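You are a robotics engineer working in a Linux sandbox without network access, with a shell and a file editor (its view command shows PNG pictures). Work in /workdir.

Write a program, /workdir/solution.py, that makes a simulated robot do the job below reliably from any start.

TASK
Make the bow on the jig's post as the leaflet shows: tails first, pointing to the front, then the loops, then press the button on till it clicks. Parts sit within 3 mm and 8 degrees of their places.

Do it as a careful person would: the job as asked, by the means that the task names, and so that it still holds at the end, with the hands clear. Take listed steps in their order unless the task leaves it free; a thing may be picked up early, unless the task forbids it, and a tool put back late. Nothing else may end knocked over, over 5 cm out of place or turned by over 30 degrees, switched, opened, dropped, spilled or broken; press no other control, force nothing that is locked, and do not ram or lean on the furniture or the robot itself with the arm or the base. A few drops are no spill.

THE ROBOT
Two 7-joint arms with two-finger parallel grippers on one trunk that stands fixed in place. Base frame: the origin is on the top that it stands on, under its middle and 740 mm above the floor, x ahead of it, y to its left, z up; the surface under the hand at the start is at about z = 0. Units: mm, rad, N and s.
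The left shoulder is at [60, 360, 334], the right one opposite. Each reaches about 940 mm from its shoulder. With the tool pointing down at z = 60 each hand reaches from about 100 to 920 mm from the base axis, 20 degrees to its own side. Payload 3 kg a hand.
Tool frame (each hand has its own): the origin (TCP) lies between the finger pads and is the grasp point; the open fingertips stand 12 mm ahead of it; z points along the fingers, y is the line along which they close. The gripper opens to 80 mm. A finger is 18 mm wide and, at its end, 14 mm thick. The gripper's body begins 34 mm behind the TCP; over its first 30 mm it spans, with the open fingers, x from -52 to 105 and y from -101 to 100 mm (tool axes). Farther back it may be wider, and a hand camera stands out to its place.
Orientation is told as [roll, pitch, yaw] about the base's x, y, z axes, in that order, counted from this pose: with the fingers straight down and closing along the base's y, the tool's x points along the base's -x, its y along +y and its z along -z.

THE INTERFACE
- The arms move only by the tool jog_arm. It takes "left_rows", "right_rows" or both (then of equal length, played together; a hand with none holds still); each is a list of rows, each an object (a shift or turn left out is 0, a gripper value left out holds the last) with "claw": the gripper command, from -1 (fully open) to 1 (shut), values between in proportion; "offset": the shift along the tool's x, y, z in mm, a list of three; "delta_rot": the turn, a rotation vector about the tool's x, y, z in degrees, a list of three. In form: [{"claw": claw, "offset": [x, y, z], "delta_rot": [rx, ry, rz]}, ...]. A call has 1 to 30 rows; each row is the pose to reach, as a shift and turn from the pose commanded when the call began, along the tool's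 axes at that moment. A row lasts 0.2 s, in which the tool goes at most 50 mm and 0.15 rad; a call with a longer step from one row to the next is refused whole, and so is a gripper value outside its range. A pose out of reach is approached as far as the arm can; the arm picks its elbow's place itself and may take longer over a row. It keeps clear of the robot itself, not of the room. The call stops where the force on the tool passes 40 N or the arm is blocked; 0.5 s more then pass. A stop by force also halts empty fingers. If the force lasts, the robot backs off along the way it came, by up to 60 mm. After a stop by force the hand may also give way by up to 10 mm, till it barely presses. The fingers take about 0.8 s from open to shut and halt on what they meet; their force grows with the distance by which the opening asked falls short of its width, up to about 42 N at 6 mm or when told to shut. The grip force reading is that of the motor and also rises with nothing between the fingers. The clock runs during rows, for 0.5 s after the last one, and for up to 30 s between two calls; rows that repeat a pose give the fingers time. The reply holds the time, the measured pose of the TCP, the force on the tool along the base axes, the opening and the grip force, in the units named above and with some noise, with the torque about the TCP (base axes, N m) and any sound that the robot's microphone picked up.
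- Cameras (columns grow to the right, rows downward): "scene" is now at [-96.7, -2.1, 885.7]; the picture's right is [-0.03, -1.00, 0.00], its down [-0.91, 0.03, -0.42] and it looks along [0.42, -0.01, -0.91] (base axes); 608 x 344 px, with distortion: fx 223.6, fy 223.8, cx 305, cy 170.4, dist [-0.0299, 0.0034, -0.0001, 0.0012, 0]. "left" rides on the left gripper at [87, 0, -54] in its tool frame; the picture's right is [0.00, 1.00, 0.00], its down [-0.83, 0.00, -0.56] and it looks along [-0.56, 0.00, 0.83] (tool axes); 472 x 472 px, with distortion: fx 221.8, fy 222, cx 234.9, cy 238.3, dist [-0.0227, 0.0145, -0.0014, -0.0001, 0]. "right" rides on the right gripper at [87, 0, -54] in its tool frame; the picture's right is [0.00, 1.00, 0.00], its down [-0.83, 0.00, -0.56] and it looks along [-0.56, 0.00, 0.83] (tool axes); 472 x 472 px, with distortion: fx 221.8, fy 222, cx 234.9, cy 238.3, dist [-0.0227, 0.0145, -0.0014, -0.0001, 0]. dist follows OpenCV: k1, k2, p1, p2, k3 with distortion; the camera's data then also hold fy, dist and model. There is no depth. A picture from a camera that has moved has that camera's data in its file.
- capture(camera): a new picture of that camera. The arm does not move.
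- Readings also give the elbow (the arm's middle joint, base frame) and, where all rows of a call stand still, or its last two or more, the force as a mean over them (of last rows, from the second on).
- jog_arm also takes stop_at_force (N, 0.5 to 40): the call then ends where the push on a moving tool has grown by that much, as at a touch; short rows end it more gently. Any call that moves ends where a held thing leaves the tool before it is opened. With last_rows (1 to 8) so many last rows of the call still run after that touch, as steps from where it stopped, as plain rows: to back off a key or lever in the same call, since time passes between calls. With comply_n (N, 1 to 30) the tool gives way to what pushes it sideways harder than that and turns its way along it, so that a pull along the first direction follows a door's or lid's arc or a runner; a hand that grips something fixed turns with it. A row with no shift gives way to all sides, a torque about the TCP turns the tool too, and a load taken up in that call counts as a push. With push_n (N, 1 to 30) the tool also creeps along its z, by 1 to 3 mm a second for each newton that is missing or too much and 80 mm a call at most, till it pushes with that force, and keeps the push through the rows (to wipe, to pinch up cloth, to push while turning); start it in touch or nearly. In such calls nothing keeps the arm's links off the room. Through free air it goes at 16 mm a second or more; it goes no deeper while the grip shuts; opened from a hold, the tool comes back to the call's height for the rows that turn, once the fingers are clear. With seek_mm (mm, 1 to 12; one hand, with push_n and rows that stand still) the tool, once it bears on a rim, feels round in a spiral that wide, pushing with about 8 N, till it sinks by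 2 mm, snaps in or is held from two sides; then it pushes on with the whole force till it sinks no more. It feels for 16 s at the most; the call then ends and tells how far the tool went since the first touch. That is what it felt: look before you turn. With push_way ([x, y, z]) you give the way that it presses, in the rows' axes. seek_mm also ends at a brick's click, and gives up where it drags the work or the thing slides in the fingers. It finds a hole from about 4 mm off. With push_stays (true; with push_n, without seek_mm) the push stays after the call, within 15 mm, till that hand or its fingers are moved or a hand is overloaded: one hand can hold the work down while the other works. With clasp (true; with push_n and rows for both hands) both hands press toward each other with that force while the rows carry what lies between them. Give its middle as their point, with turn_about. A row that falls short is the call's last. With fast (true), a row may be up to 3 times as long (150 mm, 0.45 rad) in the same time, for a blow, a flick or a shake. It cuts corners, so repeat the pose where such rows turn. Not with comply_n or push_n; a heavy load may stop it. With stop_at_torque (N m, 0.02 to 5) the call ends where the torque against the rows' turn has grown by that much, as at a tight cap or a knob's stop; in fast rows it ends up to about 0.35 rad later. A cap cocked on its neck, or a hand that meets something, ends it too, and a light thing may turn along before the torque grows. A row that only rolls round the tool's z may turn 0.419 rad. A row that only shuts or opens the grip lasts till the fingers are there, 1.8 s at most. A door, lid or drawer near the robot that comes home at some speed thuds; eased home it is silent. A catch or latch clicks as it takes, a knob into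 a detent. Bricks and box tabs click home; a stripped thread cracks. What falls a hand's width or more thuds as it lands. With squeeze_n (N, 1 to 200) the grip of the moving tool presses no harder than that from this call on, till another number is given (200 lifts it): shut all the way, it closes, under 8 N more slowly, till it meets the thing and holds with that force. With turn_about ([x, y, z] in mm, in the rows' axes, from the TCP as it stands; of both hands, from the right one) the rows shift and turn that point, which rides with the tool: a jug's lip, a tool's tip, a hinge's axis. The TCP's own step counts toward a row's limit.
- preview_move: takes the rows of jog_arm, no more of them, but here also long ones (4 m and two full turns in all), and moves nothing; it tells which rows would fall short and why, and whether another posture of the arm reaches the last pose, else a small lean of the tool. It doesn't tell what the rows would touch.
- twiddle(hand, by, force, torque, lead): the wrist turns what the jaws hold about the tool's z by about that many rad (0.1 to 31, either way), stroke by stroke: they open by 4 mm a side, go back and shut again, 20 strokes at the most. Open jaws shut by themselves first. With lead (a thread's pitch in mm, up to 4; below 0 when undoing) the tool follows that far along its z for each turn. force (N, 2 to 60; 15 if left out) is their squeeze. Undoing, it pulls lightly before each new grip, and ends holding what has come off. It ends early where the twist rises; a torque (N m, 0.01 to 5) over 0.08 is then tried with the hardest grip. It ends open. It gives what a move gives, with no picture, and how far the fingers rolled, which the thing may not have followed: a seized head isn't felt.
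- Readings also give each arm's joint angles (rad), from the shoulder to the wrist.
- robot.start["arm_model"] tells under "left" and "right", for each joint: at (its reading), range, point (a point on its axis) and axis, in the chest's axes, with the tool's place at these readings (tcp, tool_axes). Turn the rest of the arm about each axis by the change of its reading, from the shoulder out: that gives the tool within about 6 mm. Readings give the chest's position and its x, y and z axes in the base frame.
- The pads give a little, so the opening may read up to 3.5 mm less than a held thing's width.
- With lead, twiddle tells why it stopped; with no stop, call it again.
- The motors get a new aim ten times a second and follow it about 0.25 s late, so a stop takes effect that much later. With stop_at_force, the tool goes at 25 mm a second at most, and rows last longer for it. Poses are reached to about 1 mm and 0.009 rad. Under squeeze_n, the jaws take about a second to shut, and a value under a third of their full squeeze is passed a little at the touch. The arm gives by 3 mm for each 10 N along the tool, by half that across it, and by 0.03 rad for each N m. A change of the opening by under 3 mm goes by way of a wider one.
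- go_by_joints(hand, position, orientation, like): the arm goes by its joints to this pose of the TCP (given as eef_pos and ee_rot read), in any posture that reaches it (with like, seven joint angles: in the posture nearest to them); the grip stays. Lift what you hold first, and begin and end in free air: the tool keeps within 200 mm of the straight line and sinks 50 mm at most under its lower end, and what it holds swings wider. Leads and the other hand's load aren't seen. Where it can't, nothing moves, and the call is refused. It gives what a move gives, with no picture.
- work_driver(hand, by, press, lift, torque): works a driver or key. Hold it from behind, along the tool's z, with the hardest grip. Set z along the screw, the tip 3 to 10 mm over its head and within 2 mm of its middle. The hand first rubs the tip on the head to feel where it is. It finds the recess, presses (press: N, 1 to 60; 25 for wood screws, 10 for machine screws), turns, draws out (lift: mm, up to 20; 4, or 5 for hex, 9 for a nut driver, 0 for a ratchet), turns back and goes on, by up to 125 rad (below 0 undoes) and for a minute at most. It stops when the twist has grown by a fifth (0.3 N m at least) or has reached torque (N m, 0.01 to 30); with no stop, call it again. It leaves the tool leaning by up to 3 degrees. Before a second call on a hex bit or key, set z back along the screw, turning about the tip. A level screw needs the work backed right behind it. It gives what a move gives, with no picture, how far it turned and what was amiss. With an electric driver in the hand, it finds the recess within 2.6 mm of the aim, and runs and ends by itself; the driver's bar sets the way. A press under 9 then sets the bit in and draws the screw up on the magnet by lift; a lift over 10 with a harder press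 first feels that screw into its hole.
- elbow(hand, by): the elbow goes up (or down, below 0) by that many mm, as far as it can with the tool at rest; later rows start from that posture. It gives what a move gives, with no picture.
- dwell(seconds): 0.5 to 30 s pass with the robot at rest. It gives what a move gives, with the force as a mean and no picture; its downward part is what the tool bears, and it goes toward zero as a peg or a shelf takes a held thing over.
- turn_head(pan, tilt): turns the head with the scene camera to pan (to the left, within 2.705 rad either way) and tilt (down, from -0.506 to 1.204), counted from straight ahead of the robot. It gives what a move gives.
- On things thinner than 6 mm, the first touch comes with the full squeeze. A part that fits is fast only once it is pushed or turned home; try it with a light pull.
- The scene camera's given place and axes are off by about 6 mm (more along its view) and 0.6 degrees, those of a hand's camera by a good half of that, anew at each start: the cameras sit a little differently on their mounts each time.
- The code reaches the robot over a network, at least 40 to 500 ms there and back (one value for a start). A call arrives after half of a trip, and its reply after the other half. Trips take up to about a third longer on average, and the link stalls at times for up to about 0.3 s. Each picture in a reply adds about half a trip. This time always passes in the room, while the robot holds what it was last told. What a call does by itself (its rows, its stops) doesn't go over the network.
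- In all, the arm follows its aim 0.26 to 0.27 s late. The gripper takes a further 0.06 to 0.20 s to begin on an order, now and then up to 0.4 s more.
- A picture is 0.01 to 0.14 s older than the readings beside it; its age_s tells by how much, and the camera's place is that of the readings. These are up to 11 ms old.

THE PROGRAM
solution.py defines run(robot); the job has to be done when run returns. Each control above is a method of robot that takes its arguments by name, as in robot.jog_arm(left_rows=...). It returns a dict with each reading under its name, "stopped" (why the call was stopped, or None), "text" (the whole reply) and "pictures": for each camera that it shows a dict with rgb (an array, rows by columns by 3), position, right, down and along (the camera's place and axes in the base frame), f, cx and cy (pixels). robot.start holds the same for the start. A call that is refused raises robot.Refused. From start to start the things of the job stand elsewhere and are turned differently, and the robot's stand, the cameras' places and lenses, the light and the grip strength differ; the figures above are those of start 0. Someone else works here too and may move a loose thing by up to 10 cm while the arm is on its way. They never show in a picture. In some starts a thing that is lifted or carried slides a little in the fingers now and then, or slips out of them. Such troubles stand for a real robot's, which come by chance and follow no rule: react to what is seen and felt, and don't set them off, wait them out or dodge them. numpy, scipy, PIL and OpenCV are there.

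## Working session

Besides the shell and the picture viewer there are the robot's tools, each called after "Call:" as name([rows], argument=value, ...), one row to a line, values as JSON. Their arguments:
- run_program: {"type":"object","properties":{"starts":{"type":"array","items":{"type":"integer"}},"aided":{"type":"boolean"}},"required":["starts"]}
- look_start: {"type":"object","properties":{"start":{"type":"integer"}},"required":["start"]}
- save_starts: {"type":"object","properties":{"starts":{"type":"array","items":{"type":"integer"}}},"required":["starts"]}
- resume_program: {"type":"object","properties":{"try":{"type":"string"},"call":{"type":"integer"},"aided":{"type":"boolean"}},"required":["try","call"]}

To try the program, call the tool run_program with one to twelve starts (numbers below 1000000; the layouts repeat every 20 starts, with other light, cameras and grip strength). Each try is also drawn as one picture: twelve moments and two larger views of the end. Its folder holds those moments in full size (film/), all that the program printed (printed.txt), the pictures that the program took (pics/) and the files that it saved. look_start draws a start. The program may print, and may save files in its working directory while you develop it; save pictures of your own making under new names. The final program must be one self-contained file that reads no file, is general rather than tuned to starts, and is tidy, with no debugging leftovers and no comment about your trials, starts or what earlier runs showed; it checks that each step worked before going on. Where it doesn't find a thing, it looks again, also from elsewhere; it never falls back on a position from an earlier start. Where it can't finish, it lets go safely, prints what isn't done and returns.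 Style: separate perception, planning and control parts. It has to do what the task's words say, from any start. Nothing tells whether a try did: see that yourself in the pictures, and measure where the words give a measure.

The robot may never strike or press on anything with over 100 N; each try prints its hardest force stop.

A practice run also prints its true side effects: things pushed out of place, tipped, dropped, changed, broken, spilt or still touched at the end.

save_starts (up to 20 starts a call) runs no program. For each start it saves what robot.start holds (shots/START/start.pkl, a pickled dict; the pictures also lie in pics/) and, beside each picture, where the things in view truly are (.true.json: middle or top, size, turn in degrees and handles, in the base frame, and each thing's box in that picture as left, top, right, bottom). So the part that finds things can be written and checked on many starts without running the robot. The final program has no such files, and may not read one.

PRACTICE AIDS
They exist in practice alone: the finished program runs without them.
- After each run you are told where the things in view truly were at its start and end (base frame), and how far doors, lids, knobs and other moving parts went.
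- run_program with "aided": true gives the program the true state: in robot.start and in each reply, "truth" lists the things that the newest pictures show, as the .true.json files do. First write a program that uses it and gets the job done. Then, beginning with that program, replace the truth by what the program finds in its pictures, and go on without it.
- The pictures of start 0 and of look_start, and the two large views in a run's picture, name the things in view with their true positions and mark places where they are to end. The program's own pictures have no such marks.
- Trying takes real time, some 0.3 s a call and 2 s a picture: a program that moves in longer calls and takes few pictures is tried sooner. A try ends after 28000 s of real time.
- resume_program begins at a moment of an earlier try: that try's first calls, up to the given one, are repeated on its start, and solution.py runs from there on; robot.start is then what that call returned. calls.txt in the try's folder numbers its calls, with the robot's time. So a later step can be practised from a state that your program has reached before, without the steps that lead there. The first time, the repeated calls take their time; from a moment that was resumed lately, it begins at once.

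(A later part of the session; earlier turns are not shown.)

Call:
resume_program(try="008_start0", call=48, aided=true)

```text
start 0: the program ran to its end; ended at 153 s after 74 calls; force stops 0; side effects: none; picture: runs/013_start0/film.png
truly, at the start (base frame, mm): banded ribbon tails middle [434.0, 306.0, 6.0], turned -113.0 degrees; snowflake ribbon loops middle [196.0, 267.0, 15.0], turned -112.0 degrees; red striped ribbon loops middle [174.0, -207.0, 15.0], turned -62.0 degrees; dotted ribbon loops middle [303.0, -236.0, 15.0], turned -85.0 degrees; small lime ribbon loops middle [467.0, -249.0, 20.0], turned -118.0 degrees; red bow button middle [489.0, -362.0, 17.0], turned -75.0 degrees; bow leaflet middle [643.0, 34.0, 133.0], turned -89.0 degrees; green bow back middle [360.0, 20.0, 51.0], turned -90.0 degrees
truly, at the end (base frame, mm): banded ribbon tails middle [304.0, 25.0, 25.0], turned -95.0 degrees; snowflake ribbon loops middle [359.0, 20.0, 46.0], turned -61.0 degrees; red striped ribbon loops middle [359.0, 20.0, 58.0], turned -122.0 degrees; dotted ribbon loops middle [360.0, 20.0, 70.0], turned -180.0 degrees; small lime ribbon loops middle [467.0, -249.0, 20.0], turned -118.0 degrees; red bow button middle [489.0, -362.0, 17.0], turned -75.0 degrees; green bow back middle [360.0, 20.0, 51.0], turned -90.0 degrees; bow leaflet middle [643.0, 34.0, 133.0], turned -89.0 degrees
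 -0.3 94.8] F [0.0, -0.3, 0.7] T [0.02, 0.0, -0.02] w 43.4 0.0 q [-1.597, -0.424, 2.464, 2.827, 1.677, 0.267, -2.421]   {}
   TRUE dotted ribbon loops [303.0, -236.0, 15.0] -85.0 0 [0.0, 30.0] [180.0, 50.0, 30.0]
 t 134.1 [302.8, -235.7, 15.1] [-0.1 -0.3 94.8] F [-1.0, 0.5, -0.3] T [-0.03, 0.0, 0.03] w 22.4 20.1 q [-1.593, -0.426, 2.464, 2.827, 1.686, 0.267, -2.428]   {}
   TRUE dotted ribbon loops [303.0, -236.0, 15.0] -85.0 1 [0.0, 30.0] [180.0, 50.0, 30.0]
 t 137.2 [380.4, -199.5, 150.6] [ 0.1  0.1 94.7] F [0.0, -0.5, 0.0] T [0.04, -0.02, 0.0] w 22.3 20.6 q [-0.641, -0.478, 1.264, 2.801, 0.798, 0.661, -1.747]   {}
   TRUE dotted ribbon loops [380.0, -200.0, 151.0] -85.0 1 [135.0, 167.0] [180.0, 50.0, 30.0]
 t 142.8 [360.3, 20.2, 111.9] [ 0.1  0.3 -0.1] F [0.2, 0.3, 0.2] T [-0.03, 0.02, 0.01] w 22.3 20.5 q [-0.885, -0.862, 1.836, 2.354, 1.161, 0.932, 0.141]   {}
   TRUE dotted ribbon loops [360.0, 20.0, 112.0] 180.0 1 [96.0, 128.0] [180.0, 50.0, 30.0]
ins t 148.9 [360.4, 20.5, 83.9] [ 0.1  0.3 -0.1] F [-0.1, 0.2, -0.1] T [-0.02, 0.01, -0.02] w 22.3 20.4 q [-0.942, -0.89, 1.922, 2.339, 1.222, 0.895, 0.112]   {}
   TRUE dotted ribbon loops [360.0, 20.0, 84.0] 180.0 1 [68.0, 100.0] [180.0, 50.0, 30.0]
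   TRUE green bow back [360.0, 20.0, 51.0] -90.0 0 [10.0, 91.0] [30.0, 70.0, 81.0]
ins t 150.3 [360.4, 19.7, 70.0] [ 0.1  0.3 -0.1] F [-0.5, -0.4, -0.5] T [-0.02, -0.02, -0.02] w 22.3 20.3 q [-0.97, -0.906, 1.962, 2.332, 1.255, 0.878, 0.094]   {}
   TRUE dotted ribbon loops [360.0, 20.0, 70.0] 180.0 1 [54.0, 86.0] [180.0, 50.0, 30.0]
   TRUE green bow back [360.0, 20.0, 51.0] -90.0 0 [10.0, 91.0] [30.0, 70.0, 81.0]
 t 151.3 [360.4, 19.7, 70.1] [0.1 0.3 0.4] F [0.1, 0.3, 0.5] T [0.04, 0.03, 0.03] w 32.1 0.1 q [-0.97, -0.904, 1.962, 2.332, 1.253, 0.876, 0.086]   {}
   TRUE banded ribbon tails [304.0, 25.0, 25.0] -95.0 0 [18.0, 31.0] [162.0, 134.0, 12.0]
   TRUE snowflake ribbon loops [359.0, 20.0, 46.0] -61.0 0 [31.0, 61.0] [200.0, 50.0, 30.0]
   TRUE dotted ribbon loops [360.0, 20.0, 70.0] -180.0 0 [54.0, 85.0] [180.0, 50.0, 30.0]
   TRUE green bow back [360.0, 20.0, 51.0] -90.0 0 [10.0, 91.0] [30.0, 70.0, 81.0]
   TRUE banded ribbon tails [304.0, 25.0, 25.0] -95.0 0 [18.0, 31.0] [162.0, 134.0, 12.0]
   TRUE snowflake ribbon loops [359.0, 20.0, 46.0] -61.0 0 [31.0, 61.0] [200.0, 50.0, 30.0]
   TRUE dotted ribbon loops [360.0, 20.0, 70.0] -180.0 0 [54.0, 86.0] [180.0, 50.0, 30.0]
   TRUE green bow back [360.0, 20.0, 51.0] -90.0 0 [10.0, 91.0] [30.0, 70.0, 81.0]
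```

```bash
cd /workdir; cat > dev/pr.sh <<'E'
sed -E 's/ T \[[^]]*\]//; s/\{\}//; s/ \[[0-9., ]*\]$//; s/\(the readings.*//; s/changed by as much.*//; s/ribbon //; s/\.0([],  ])/\1/g' $1 | cut -c1-${2:-170}
E
sh dev/pr.sh runs/013_start0/printed.txt | head -60
```

```text
snowflake t 55 [300.5, 221, 141] [ -0.5  42.2 -87.5] F [0.5, 0.4, 0.7] w 44.1 0.1 q [0.454, -0.079, 0.342, 2.747, -0.492, 1.112, -0.368]   
 t 56.6 [196.9, 264.3, 72.3] [  0.3  42.2 -86.8] F [0.3, -0.1, -0.3] w 44.1 0.1 q [0.513, -0.024, 0.41, 3.014, -0.513, 0.859, -0.117]   
   TRUE snowflake loops [196, 267, 15] -112 0 [0, 30]
 t 59.9 [196.2, 263.3, 34.2] [ -0.4  42.2 -87.2] F [-0.3, 0.2, 0.1] w 44.1 0 q [0.482, 0.195, 0.358, 2.95, -0.73, 0.785, 0.059]   
 t 61.3 [196.8, 263.9, 26] [ -0.4  42.  -87.3] F [-0.5, 0.1, 0.5] w 44.1 0 q [0.483, 0.237, 0.337, 2.936, -0.775, 0.771, 0.096] STOP stopped in row 4 (left hand): the for
   TRUE snowflake loops [196, 266, 15] -113 2 [-3, 34]
 t 63.7 [196.7, 264.3, 26] [  0.1  41.8 -86.8] F [0.5, 0.9, 0.3] w 20.2 19.5 q [0.485, 0.236, 0.335, 2.939, -0.782, 0.766, 0.106]   
   TRUE snowflake loops [196, 266, 15] -113 2 [-3, 33]
 t 66.4 [299.9, 220.5, 141.3] [  0.3  42.  -86.7] F [-0.7, -0.5, -0.4] w 20.2 20.5 q [0.428, -0.084, 0.372, 2.751, -0.489, 1.107, -0.358]   
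   TRUE snowflake loops [300, 222, 130] -112 2 [112, 149]
 t 71.1 [362.1, 18.2, 114] [ -0.1  42.2 -35.1] F [-0.1, 0.1, -0.4] w 20.2 20 q [0.471, 0.518, 0.342, 1.976, -0.016, 1.398, 0.234]   
   TRUE snowflake loops [361, 19, 103] -60 2 [84, 122]
ins t 76.9 [361, 19.5, 86.1] [ -0.1  42.2 -35.1] F [0.5, 0, -0.3] w 20.2 19.8 q [0.48, 0.571, 0.332, 1.977, -0.031, 1.346, 0.237]   
   TRUE snowflake loops [360, 20, 76] -60 2 [57, 95]
   TRUE green bow back [360, 20, 51] -90 0 [10, 91]
ins t 79.5 [361.9, 18.1, 56.5] [ -0.1  42.2 -35.1] F [0.9, -0.6, 1.4] w 20.2 19.4 q [0.49, 0.639, 0.319, 1.958, -0.049, 1.299, 0.241] STOP stopped in row 10 (left hand): 
   TRUE snowflake loops [361, 19, 46] -59 3 [26, 66]
   TRUE green bow back [360, 20, 51] -90 0 [10, 91]
 t 81.1 [362, 19.1, 56.5] [ -0.1  42.2 -35.1] F [0, -0.1, -0.1] w 32.2 0 q [0.489, 0.637, 0.319, 1.962, -0.049, 1.297, 0.241]   
   TRUE banded tails [305, 23, 25] -93 0 [18, 31]
   TRUE snowflake loops [361, 19, 46] -59 3 [26, 66]
   TRUE green bow back [360, 20, 51] -90 0 [10, 91]
   TRUE banded tails [305, 23, 25] -93 1 [18, 31]
   TRUE snowflake loops [360, 20, 46] -59 1 [30, 62]
   TRUE green bow back [360, 20, 51] -90 0 [10, 91]
striped t 90.1 [299.8, -149.2, 150.2] [  0.2  28.3 103.2] F [0, 0.6, 0.4] w 44 0.1 q [0.529, -0.162, 0.367, 2.77, -0.428, 0.885, -0.585]   
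 t 93.9 [176.3, -207.1, 72.4] [ -0.3  27.9 102.9] F [0.1, 0.8, 0] w 44 0 q [0.026, -0.997, 1.787, 3.016, 1.127, 1.023, -1.304]   
   TRUE red striped loops [174, -207, 15] -62 0 [0, 30]
 t 97.4 [173.5, -207.9, 34.2] [1.00e-01 2.80e+01 1.03e+02] F [-1.6, 0.2, 0.3] w 44 0.1 q [-0.129, -0.984, 2.005, 2.962, 1.272, 0.937, -1.346]   
 t 99.2 [173.8, -208.1, 17.1] [1.00e-01 2.80e+01 1.03e+02] F [-0.1, -0.1, 0.3] w 44 0.1 q [-0.199, -0.998, 2.098, 2.93, 1.339, 0.908, -1.37]   
   TRUE red striped loops [174, -207, 15] -62 0 [0, 30]
 t 101.6 [173.9, -208, 16.9] [  0.   28.  102.9] F [0.4, -0.3, -0.2] w 21.6 20 q [-0.201, -1, 2.1, 2.93, 1.339, 0.908, -1.372]   
   TRUE red striped loops [174, -208, 15] -63 2 [-2, 32]
 t 104.4 [301, -149.6, 150.9] [  0.   28.1 103. ] F [-0.1, 0.2, 0.6] w 21.6 20.3 q [-0.433, -1.079, 1.56, 2.73, 0.803, 1.091, -1.52]   
   TRUE red striped loops [301, -149, 149] -63 2 [132, 166]
 t 110.9 [359.9, 19.1, 113.8] [ 0.2 28.1 45.2] F [-0.5, -0.2, 0.3] w 21.6 20.5 q [0.119, 0.576, 0.803, 2.058, -0.354, 1.201, 0.367]   
   TRUE red striped loops [360, 19, 112] -120 2 [95, 129]
ins t 116.8 [359.3, 20.6, 86.4] [-0.2 27.7 45.1] F [-0.5, 1.1, 0.1] w 21.6 20.2 q [0.155, 0.63, 0.761, 2.054, -0.396, 1.152, 0.393]   
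   TRUE red striped loops [360, 21, 85] -120 1 [68, 102]
   TRUE green bow back [360, 20, 51] -90 0 [10, 91]
ins t 119.2 [359.8, 20.1, 59.5] [-0.2 27.7 45. ] F [-0.7, 0.1, -0.5] w 21.6 20.3 q [0.185, 0.684, 0.719, 2.046, -0.431, 1.112, 0.408] STOP stopped in row 8 (right hand): 
   TRUE red striped loops [360, 20, 58] -120 1 [42, 74]
   TRUE green bow back [360, 20, 51] -90 0 [10, 91]
 t 120.2 [360, 20.5, 60.3] [-0.2 27.7 45. ] F [0.3, 0.4, 1.7] w 31.4 0.2 q [0.185, 0.682, 0.721, 2.046, -0.429, 1.112, 0.407]   
   TRUE banded tails [304, 24, 25] -94 0 [19, 31]
   TRUE snowflake loops [359, 20, 46] -60 0 [31, 61]
   TRUE red striped loops [360, 21, 58] -121 0 [43, 73]
   TRUE green bow back [360, 20, 51] -90 0 [10, 91]
   TRUE banded tails [304, 24, 25] -94 0 [18, 31]
   TRUE snowflake loops [359, 20, 46] -60 0 [30, 61]
   TRUE red striped loops [359, 21, 58] -121 0 [42, 73]
   TRUE green bow back [360, 20, 51] -90 0 [10, 91]
dotted t 124.1 [379.9, -199.4, 152] [ 0.   0.4 94.8] F [0.2, 0.5, 0.4] w 43.4 0.1 q [-0.134, -0.246, 0.672, 2.848, 0.304, 0.51, -1.4]   
 t 126 [302.1, -235.1, 73] [-0.1 -0.1 94.9] F [-0.6, 1, 0.1] w 43.4 0.1 q [-0.733, -0.152, 1.499, 3.033, 0.915, 0.19, -1.796]   
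   TRUE dotted loops [303, -236, 15] -85 0 [0, 30]
 t 130.1 [302.9, -236.1, 31.6] [ 0.1  0.1 95.3] F [0.3, -0.2, -0.2] w 43.4 0 q [-1.775, -0.281, 2.609, 2.885, 1.456, 0.141, -2.267]   
 t 131.9 [303, -235.8, 15.3] [ 0.  -0.3 94.8] F [0, -0.3, 0.7] w 43.4 0 q [-1.597, -0.424, 2.464, 2.827, 1.677, 0.267, -2.421]   
   TRUE dotted loops [303, -236, 15] -85 0 [0, 30]
 t 134.1 [302.8, -235.7, 15.1] [-0.1 -0.3 94.8] F [-1, 0.5, -0.3] w 22.4 20.1 q [-1.593, -0.426, 2.464, 2.827, 1.686, 0.267, -2.428]   
   TRUE dotted loops [303, -236, 15] -85 1 [0, 30]
```

```bash
cd /workdir; ls; ls dev runs; cat dev/base.py; cat dev/e9.py
```

```text
dev
lst.py
pics
runs
shots
solution.py
start0
dev:
ba.py
base.py
e1.py
e2.py
e3.py
e4.py
e5.py
e6.py
e7.py
e8.py
e9.py
m1.py
mont.py
mount0.pkl
pr.sh
rect.py
vis.py

runs:
002_start1
003_start0
004_start0
005_start0
006_start0
007_start0
008_start0
009_start0
010_start0
011_start0
012_start0
013_start0
import math, pickle
import numpy as np, cv2
from scipy.spatial.transform import Rotation as Rot

R0 = np.diag([-1.0, 1.0, -1.0])
CAM_T = np.array([87.0, 0, -54])
def rot_of(rpy): return Rot.from_euler('xyz', rpy).as_matrix() @ R0
def tool(yaw=0, pitch=0, roll=0):
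    return Rot.from_euler('xyz', np.radians([roll, pitch, yaw])).as_matrix() @ R0

class Bot:
    def __init__(s, robot):
        s.r = robot; s.last = robot.start; s.n = 0; s.log = []
    def pose(s, h):
        return np.array(s.last[h+'_eef_pos'], float), rot_of(s.last[h+'_ee_rot'])
    def call(s, name, **k):
        s.n += 1
        if s.n > 250: s.save(); raise RuntimeError('call budget')
        s.last = getattr(s.r, name)(**k)
        return s.last
    def brief(s, h, tag=''):
        l = s.last
        print(tag, 't', l['time_s'], l[h+'_eef_pos'], np.round(np.degrees(l[h+'_ee_rot']),1), 'F', l[h+'_wrist_force'], 'T', l[h+'_ft_torque'], 'w', l[h+'_grip_width'], l[h+'_finger_force'], 'q', l[h+'_joint angles'], 'STOP' if l['stopped'] else '', l['stopped'] or '', {k:v for k,v in l.items() if 'sound' in k or 'heard' in k})
    def move(s, h, p=None, R=None, step=40, claw=None, hold=0, **k):
        for _ in range(3):
            p0, Ra = s.pose(h)
            p1 = p0 if p is None else np.array(p, float)
            R1 = Ra if R is None else R
            d = Ra.T @ (p1 - p0); w = Rot.from_matrix(Ra.T @ R1).as_rotvec()
            n = max(1, math.ceil(np.linalg.norm(d)/step), math.ceil(np.linalg.norm(w)/0.14))
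            m = min(n, 30-hold)
            rows = [dict(offset=(d*i/n).tolist(), delta_rot=np.degrees(w*i/n).tolist()) for i in range(1, m+1)]
            if claw is not None:
                for r in rows: r['claw'] = claw
            rows += [rows[-1]]*hold
            s.call('jog_arm', **{h+'_rows': rows}, **k)
            if m == n or s.last['stopped']: return s.last
    def grip(s, h, claw, **k):
        return s.call('jog_arm', **{h+'_rows': [dict(claw=claw)]}, **k)
    def cap(s, c, tag=None):
        r = s.r.capture(camera=c)
        p = r['pictures'][c]
        s.log.append(dict(tag=tag, cam=c, pic=p, read={k:v for k,v in r.items() if k!='pictures'}))
        return r
    def save(s):
        pickle.dump(s.log, open('log.pkl', 'wb'))
    def truth(s):
        return {t['name']: t for t in s.last.get('truth', [])}
    def fine(s, h, p=None, R=None, n=2, tol=0.3):
        for i in range(n):
            s.move(h, p, R, hold=2)
            if p is None or np.linalg.norm(s.pose(h)[0]-p) < tol: break
def claw(w): return float(np.clip(1-w/40, -1, 1))
def show(b,*keys):
    for n,t in b.truth().items():
        if any(k in n for k in keys): print('   TRUE',n,t['centre'],t['yaw'],t['tilt'],t['foot_top_z'],t['size'])
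def tilt(yaw,th): return Rot.from_euler('z',yaw,degrees=True).as_matrix()@tool(0,th)
P0=np.array([360,20,0.])
def do(b,h,name,flip,dl,th,goal,via,zend,opening=44,sq=20):
    key=name.split()[1] if name.startswith(('red','small')) else name.split()[0]
    off=np.array([-7 if th else 0,0,12.])
    def where():
        t=b.truth()[name];H=np.array(t['centre'],float);H[2]=0
        R=tilt(t['yaw']+flip+dl,th);return H,R,R@off
    H,R,c=where()
    b.move(h,via,R,claw=claw(opening)); b.brief(h,key)
    b.move(h,H+[0,0,60]-c,R); b.brief(h); show(b,key)
    H,R,c=where()
    b.move(h,H+[0,0,60]-c,R)
    b.fine(h,H+[0,0,20]-c,R); b.brief(h)
    b.move(h,H+[0,0,3]-c,R,step=4,stop_at_force=4,hold=1); b.brief(h); b.cap(h,key); show(b,key)
    b.grip(h,1,squeeze_n=sq); b.brief(h); b.cap(h,key); show(b,key)
    if b.last[h+'_grip_width']<15: return False
    b.move(h,H+[0,0,60]-c,R); b.move(h,via,R); b.brief(h); b.cap(h,key); show(b,key)
    R=tilt(goal+dl,th);c=R@off
    b.move(h,P0+[0,0,120]-c,R); b.fine(h,P0+[0,0,100]-c,R); b.brief(h); show(b,key)
    e=P0-b.truth()[name]['centre'];e[2]=0
    P=P0+np.clip(e,-4,4)
    b.fine(h,P+[0,0,98]-c,R); b.cap(h,key)
    b.move(h,P+[0,0,max(zend,72)]-c,step=2,stop_at_force=10); b.brief(h,'ins'); show(b,key,'back')
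    if zend<72: b.move(h,P+[0,0,zend]-c,step=4,stop_at_force=6); b.brief(h,'ins'); show(b,key,'back')
    b.grip(h,claw(32)); b.brief(h); b.cap(h,key); show(b,key,'tails','snow','back')
    b.move(h,P+[0,0,140]-c); b.cap(h,key); show(b,key,'tails','snow','back')
    return True
def run(robot):
    b = Bot(robot)
    if do(b,'left','snowflake ribbon loops',0,25,42,-60,[300,220,140],30):
        b.move('left',[360,20,200]); b.move('left',[420,420,250],tool(0))
        if do(b,'right','red striped ribbon loops',180,-15,28,60,[300,-150,150],42):
            do(b,'right','dotted ribbon loops',180,0,0,0,[380,-200,150],58)
    b.save()
```

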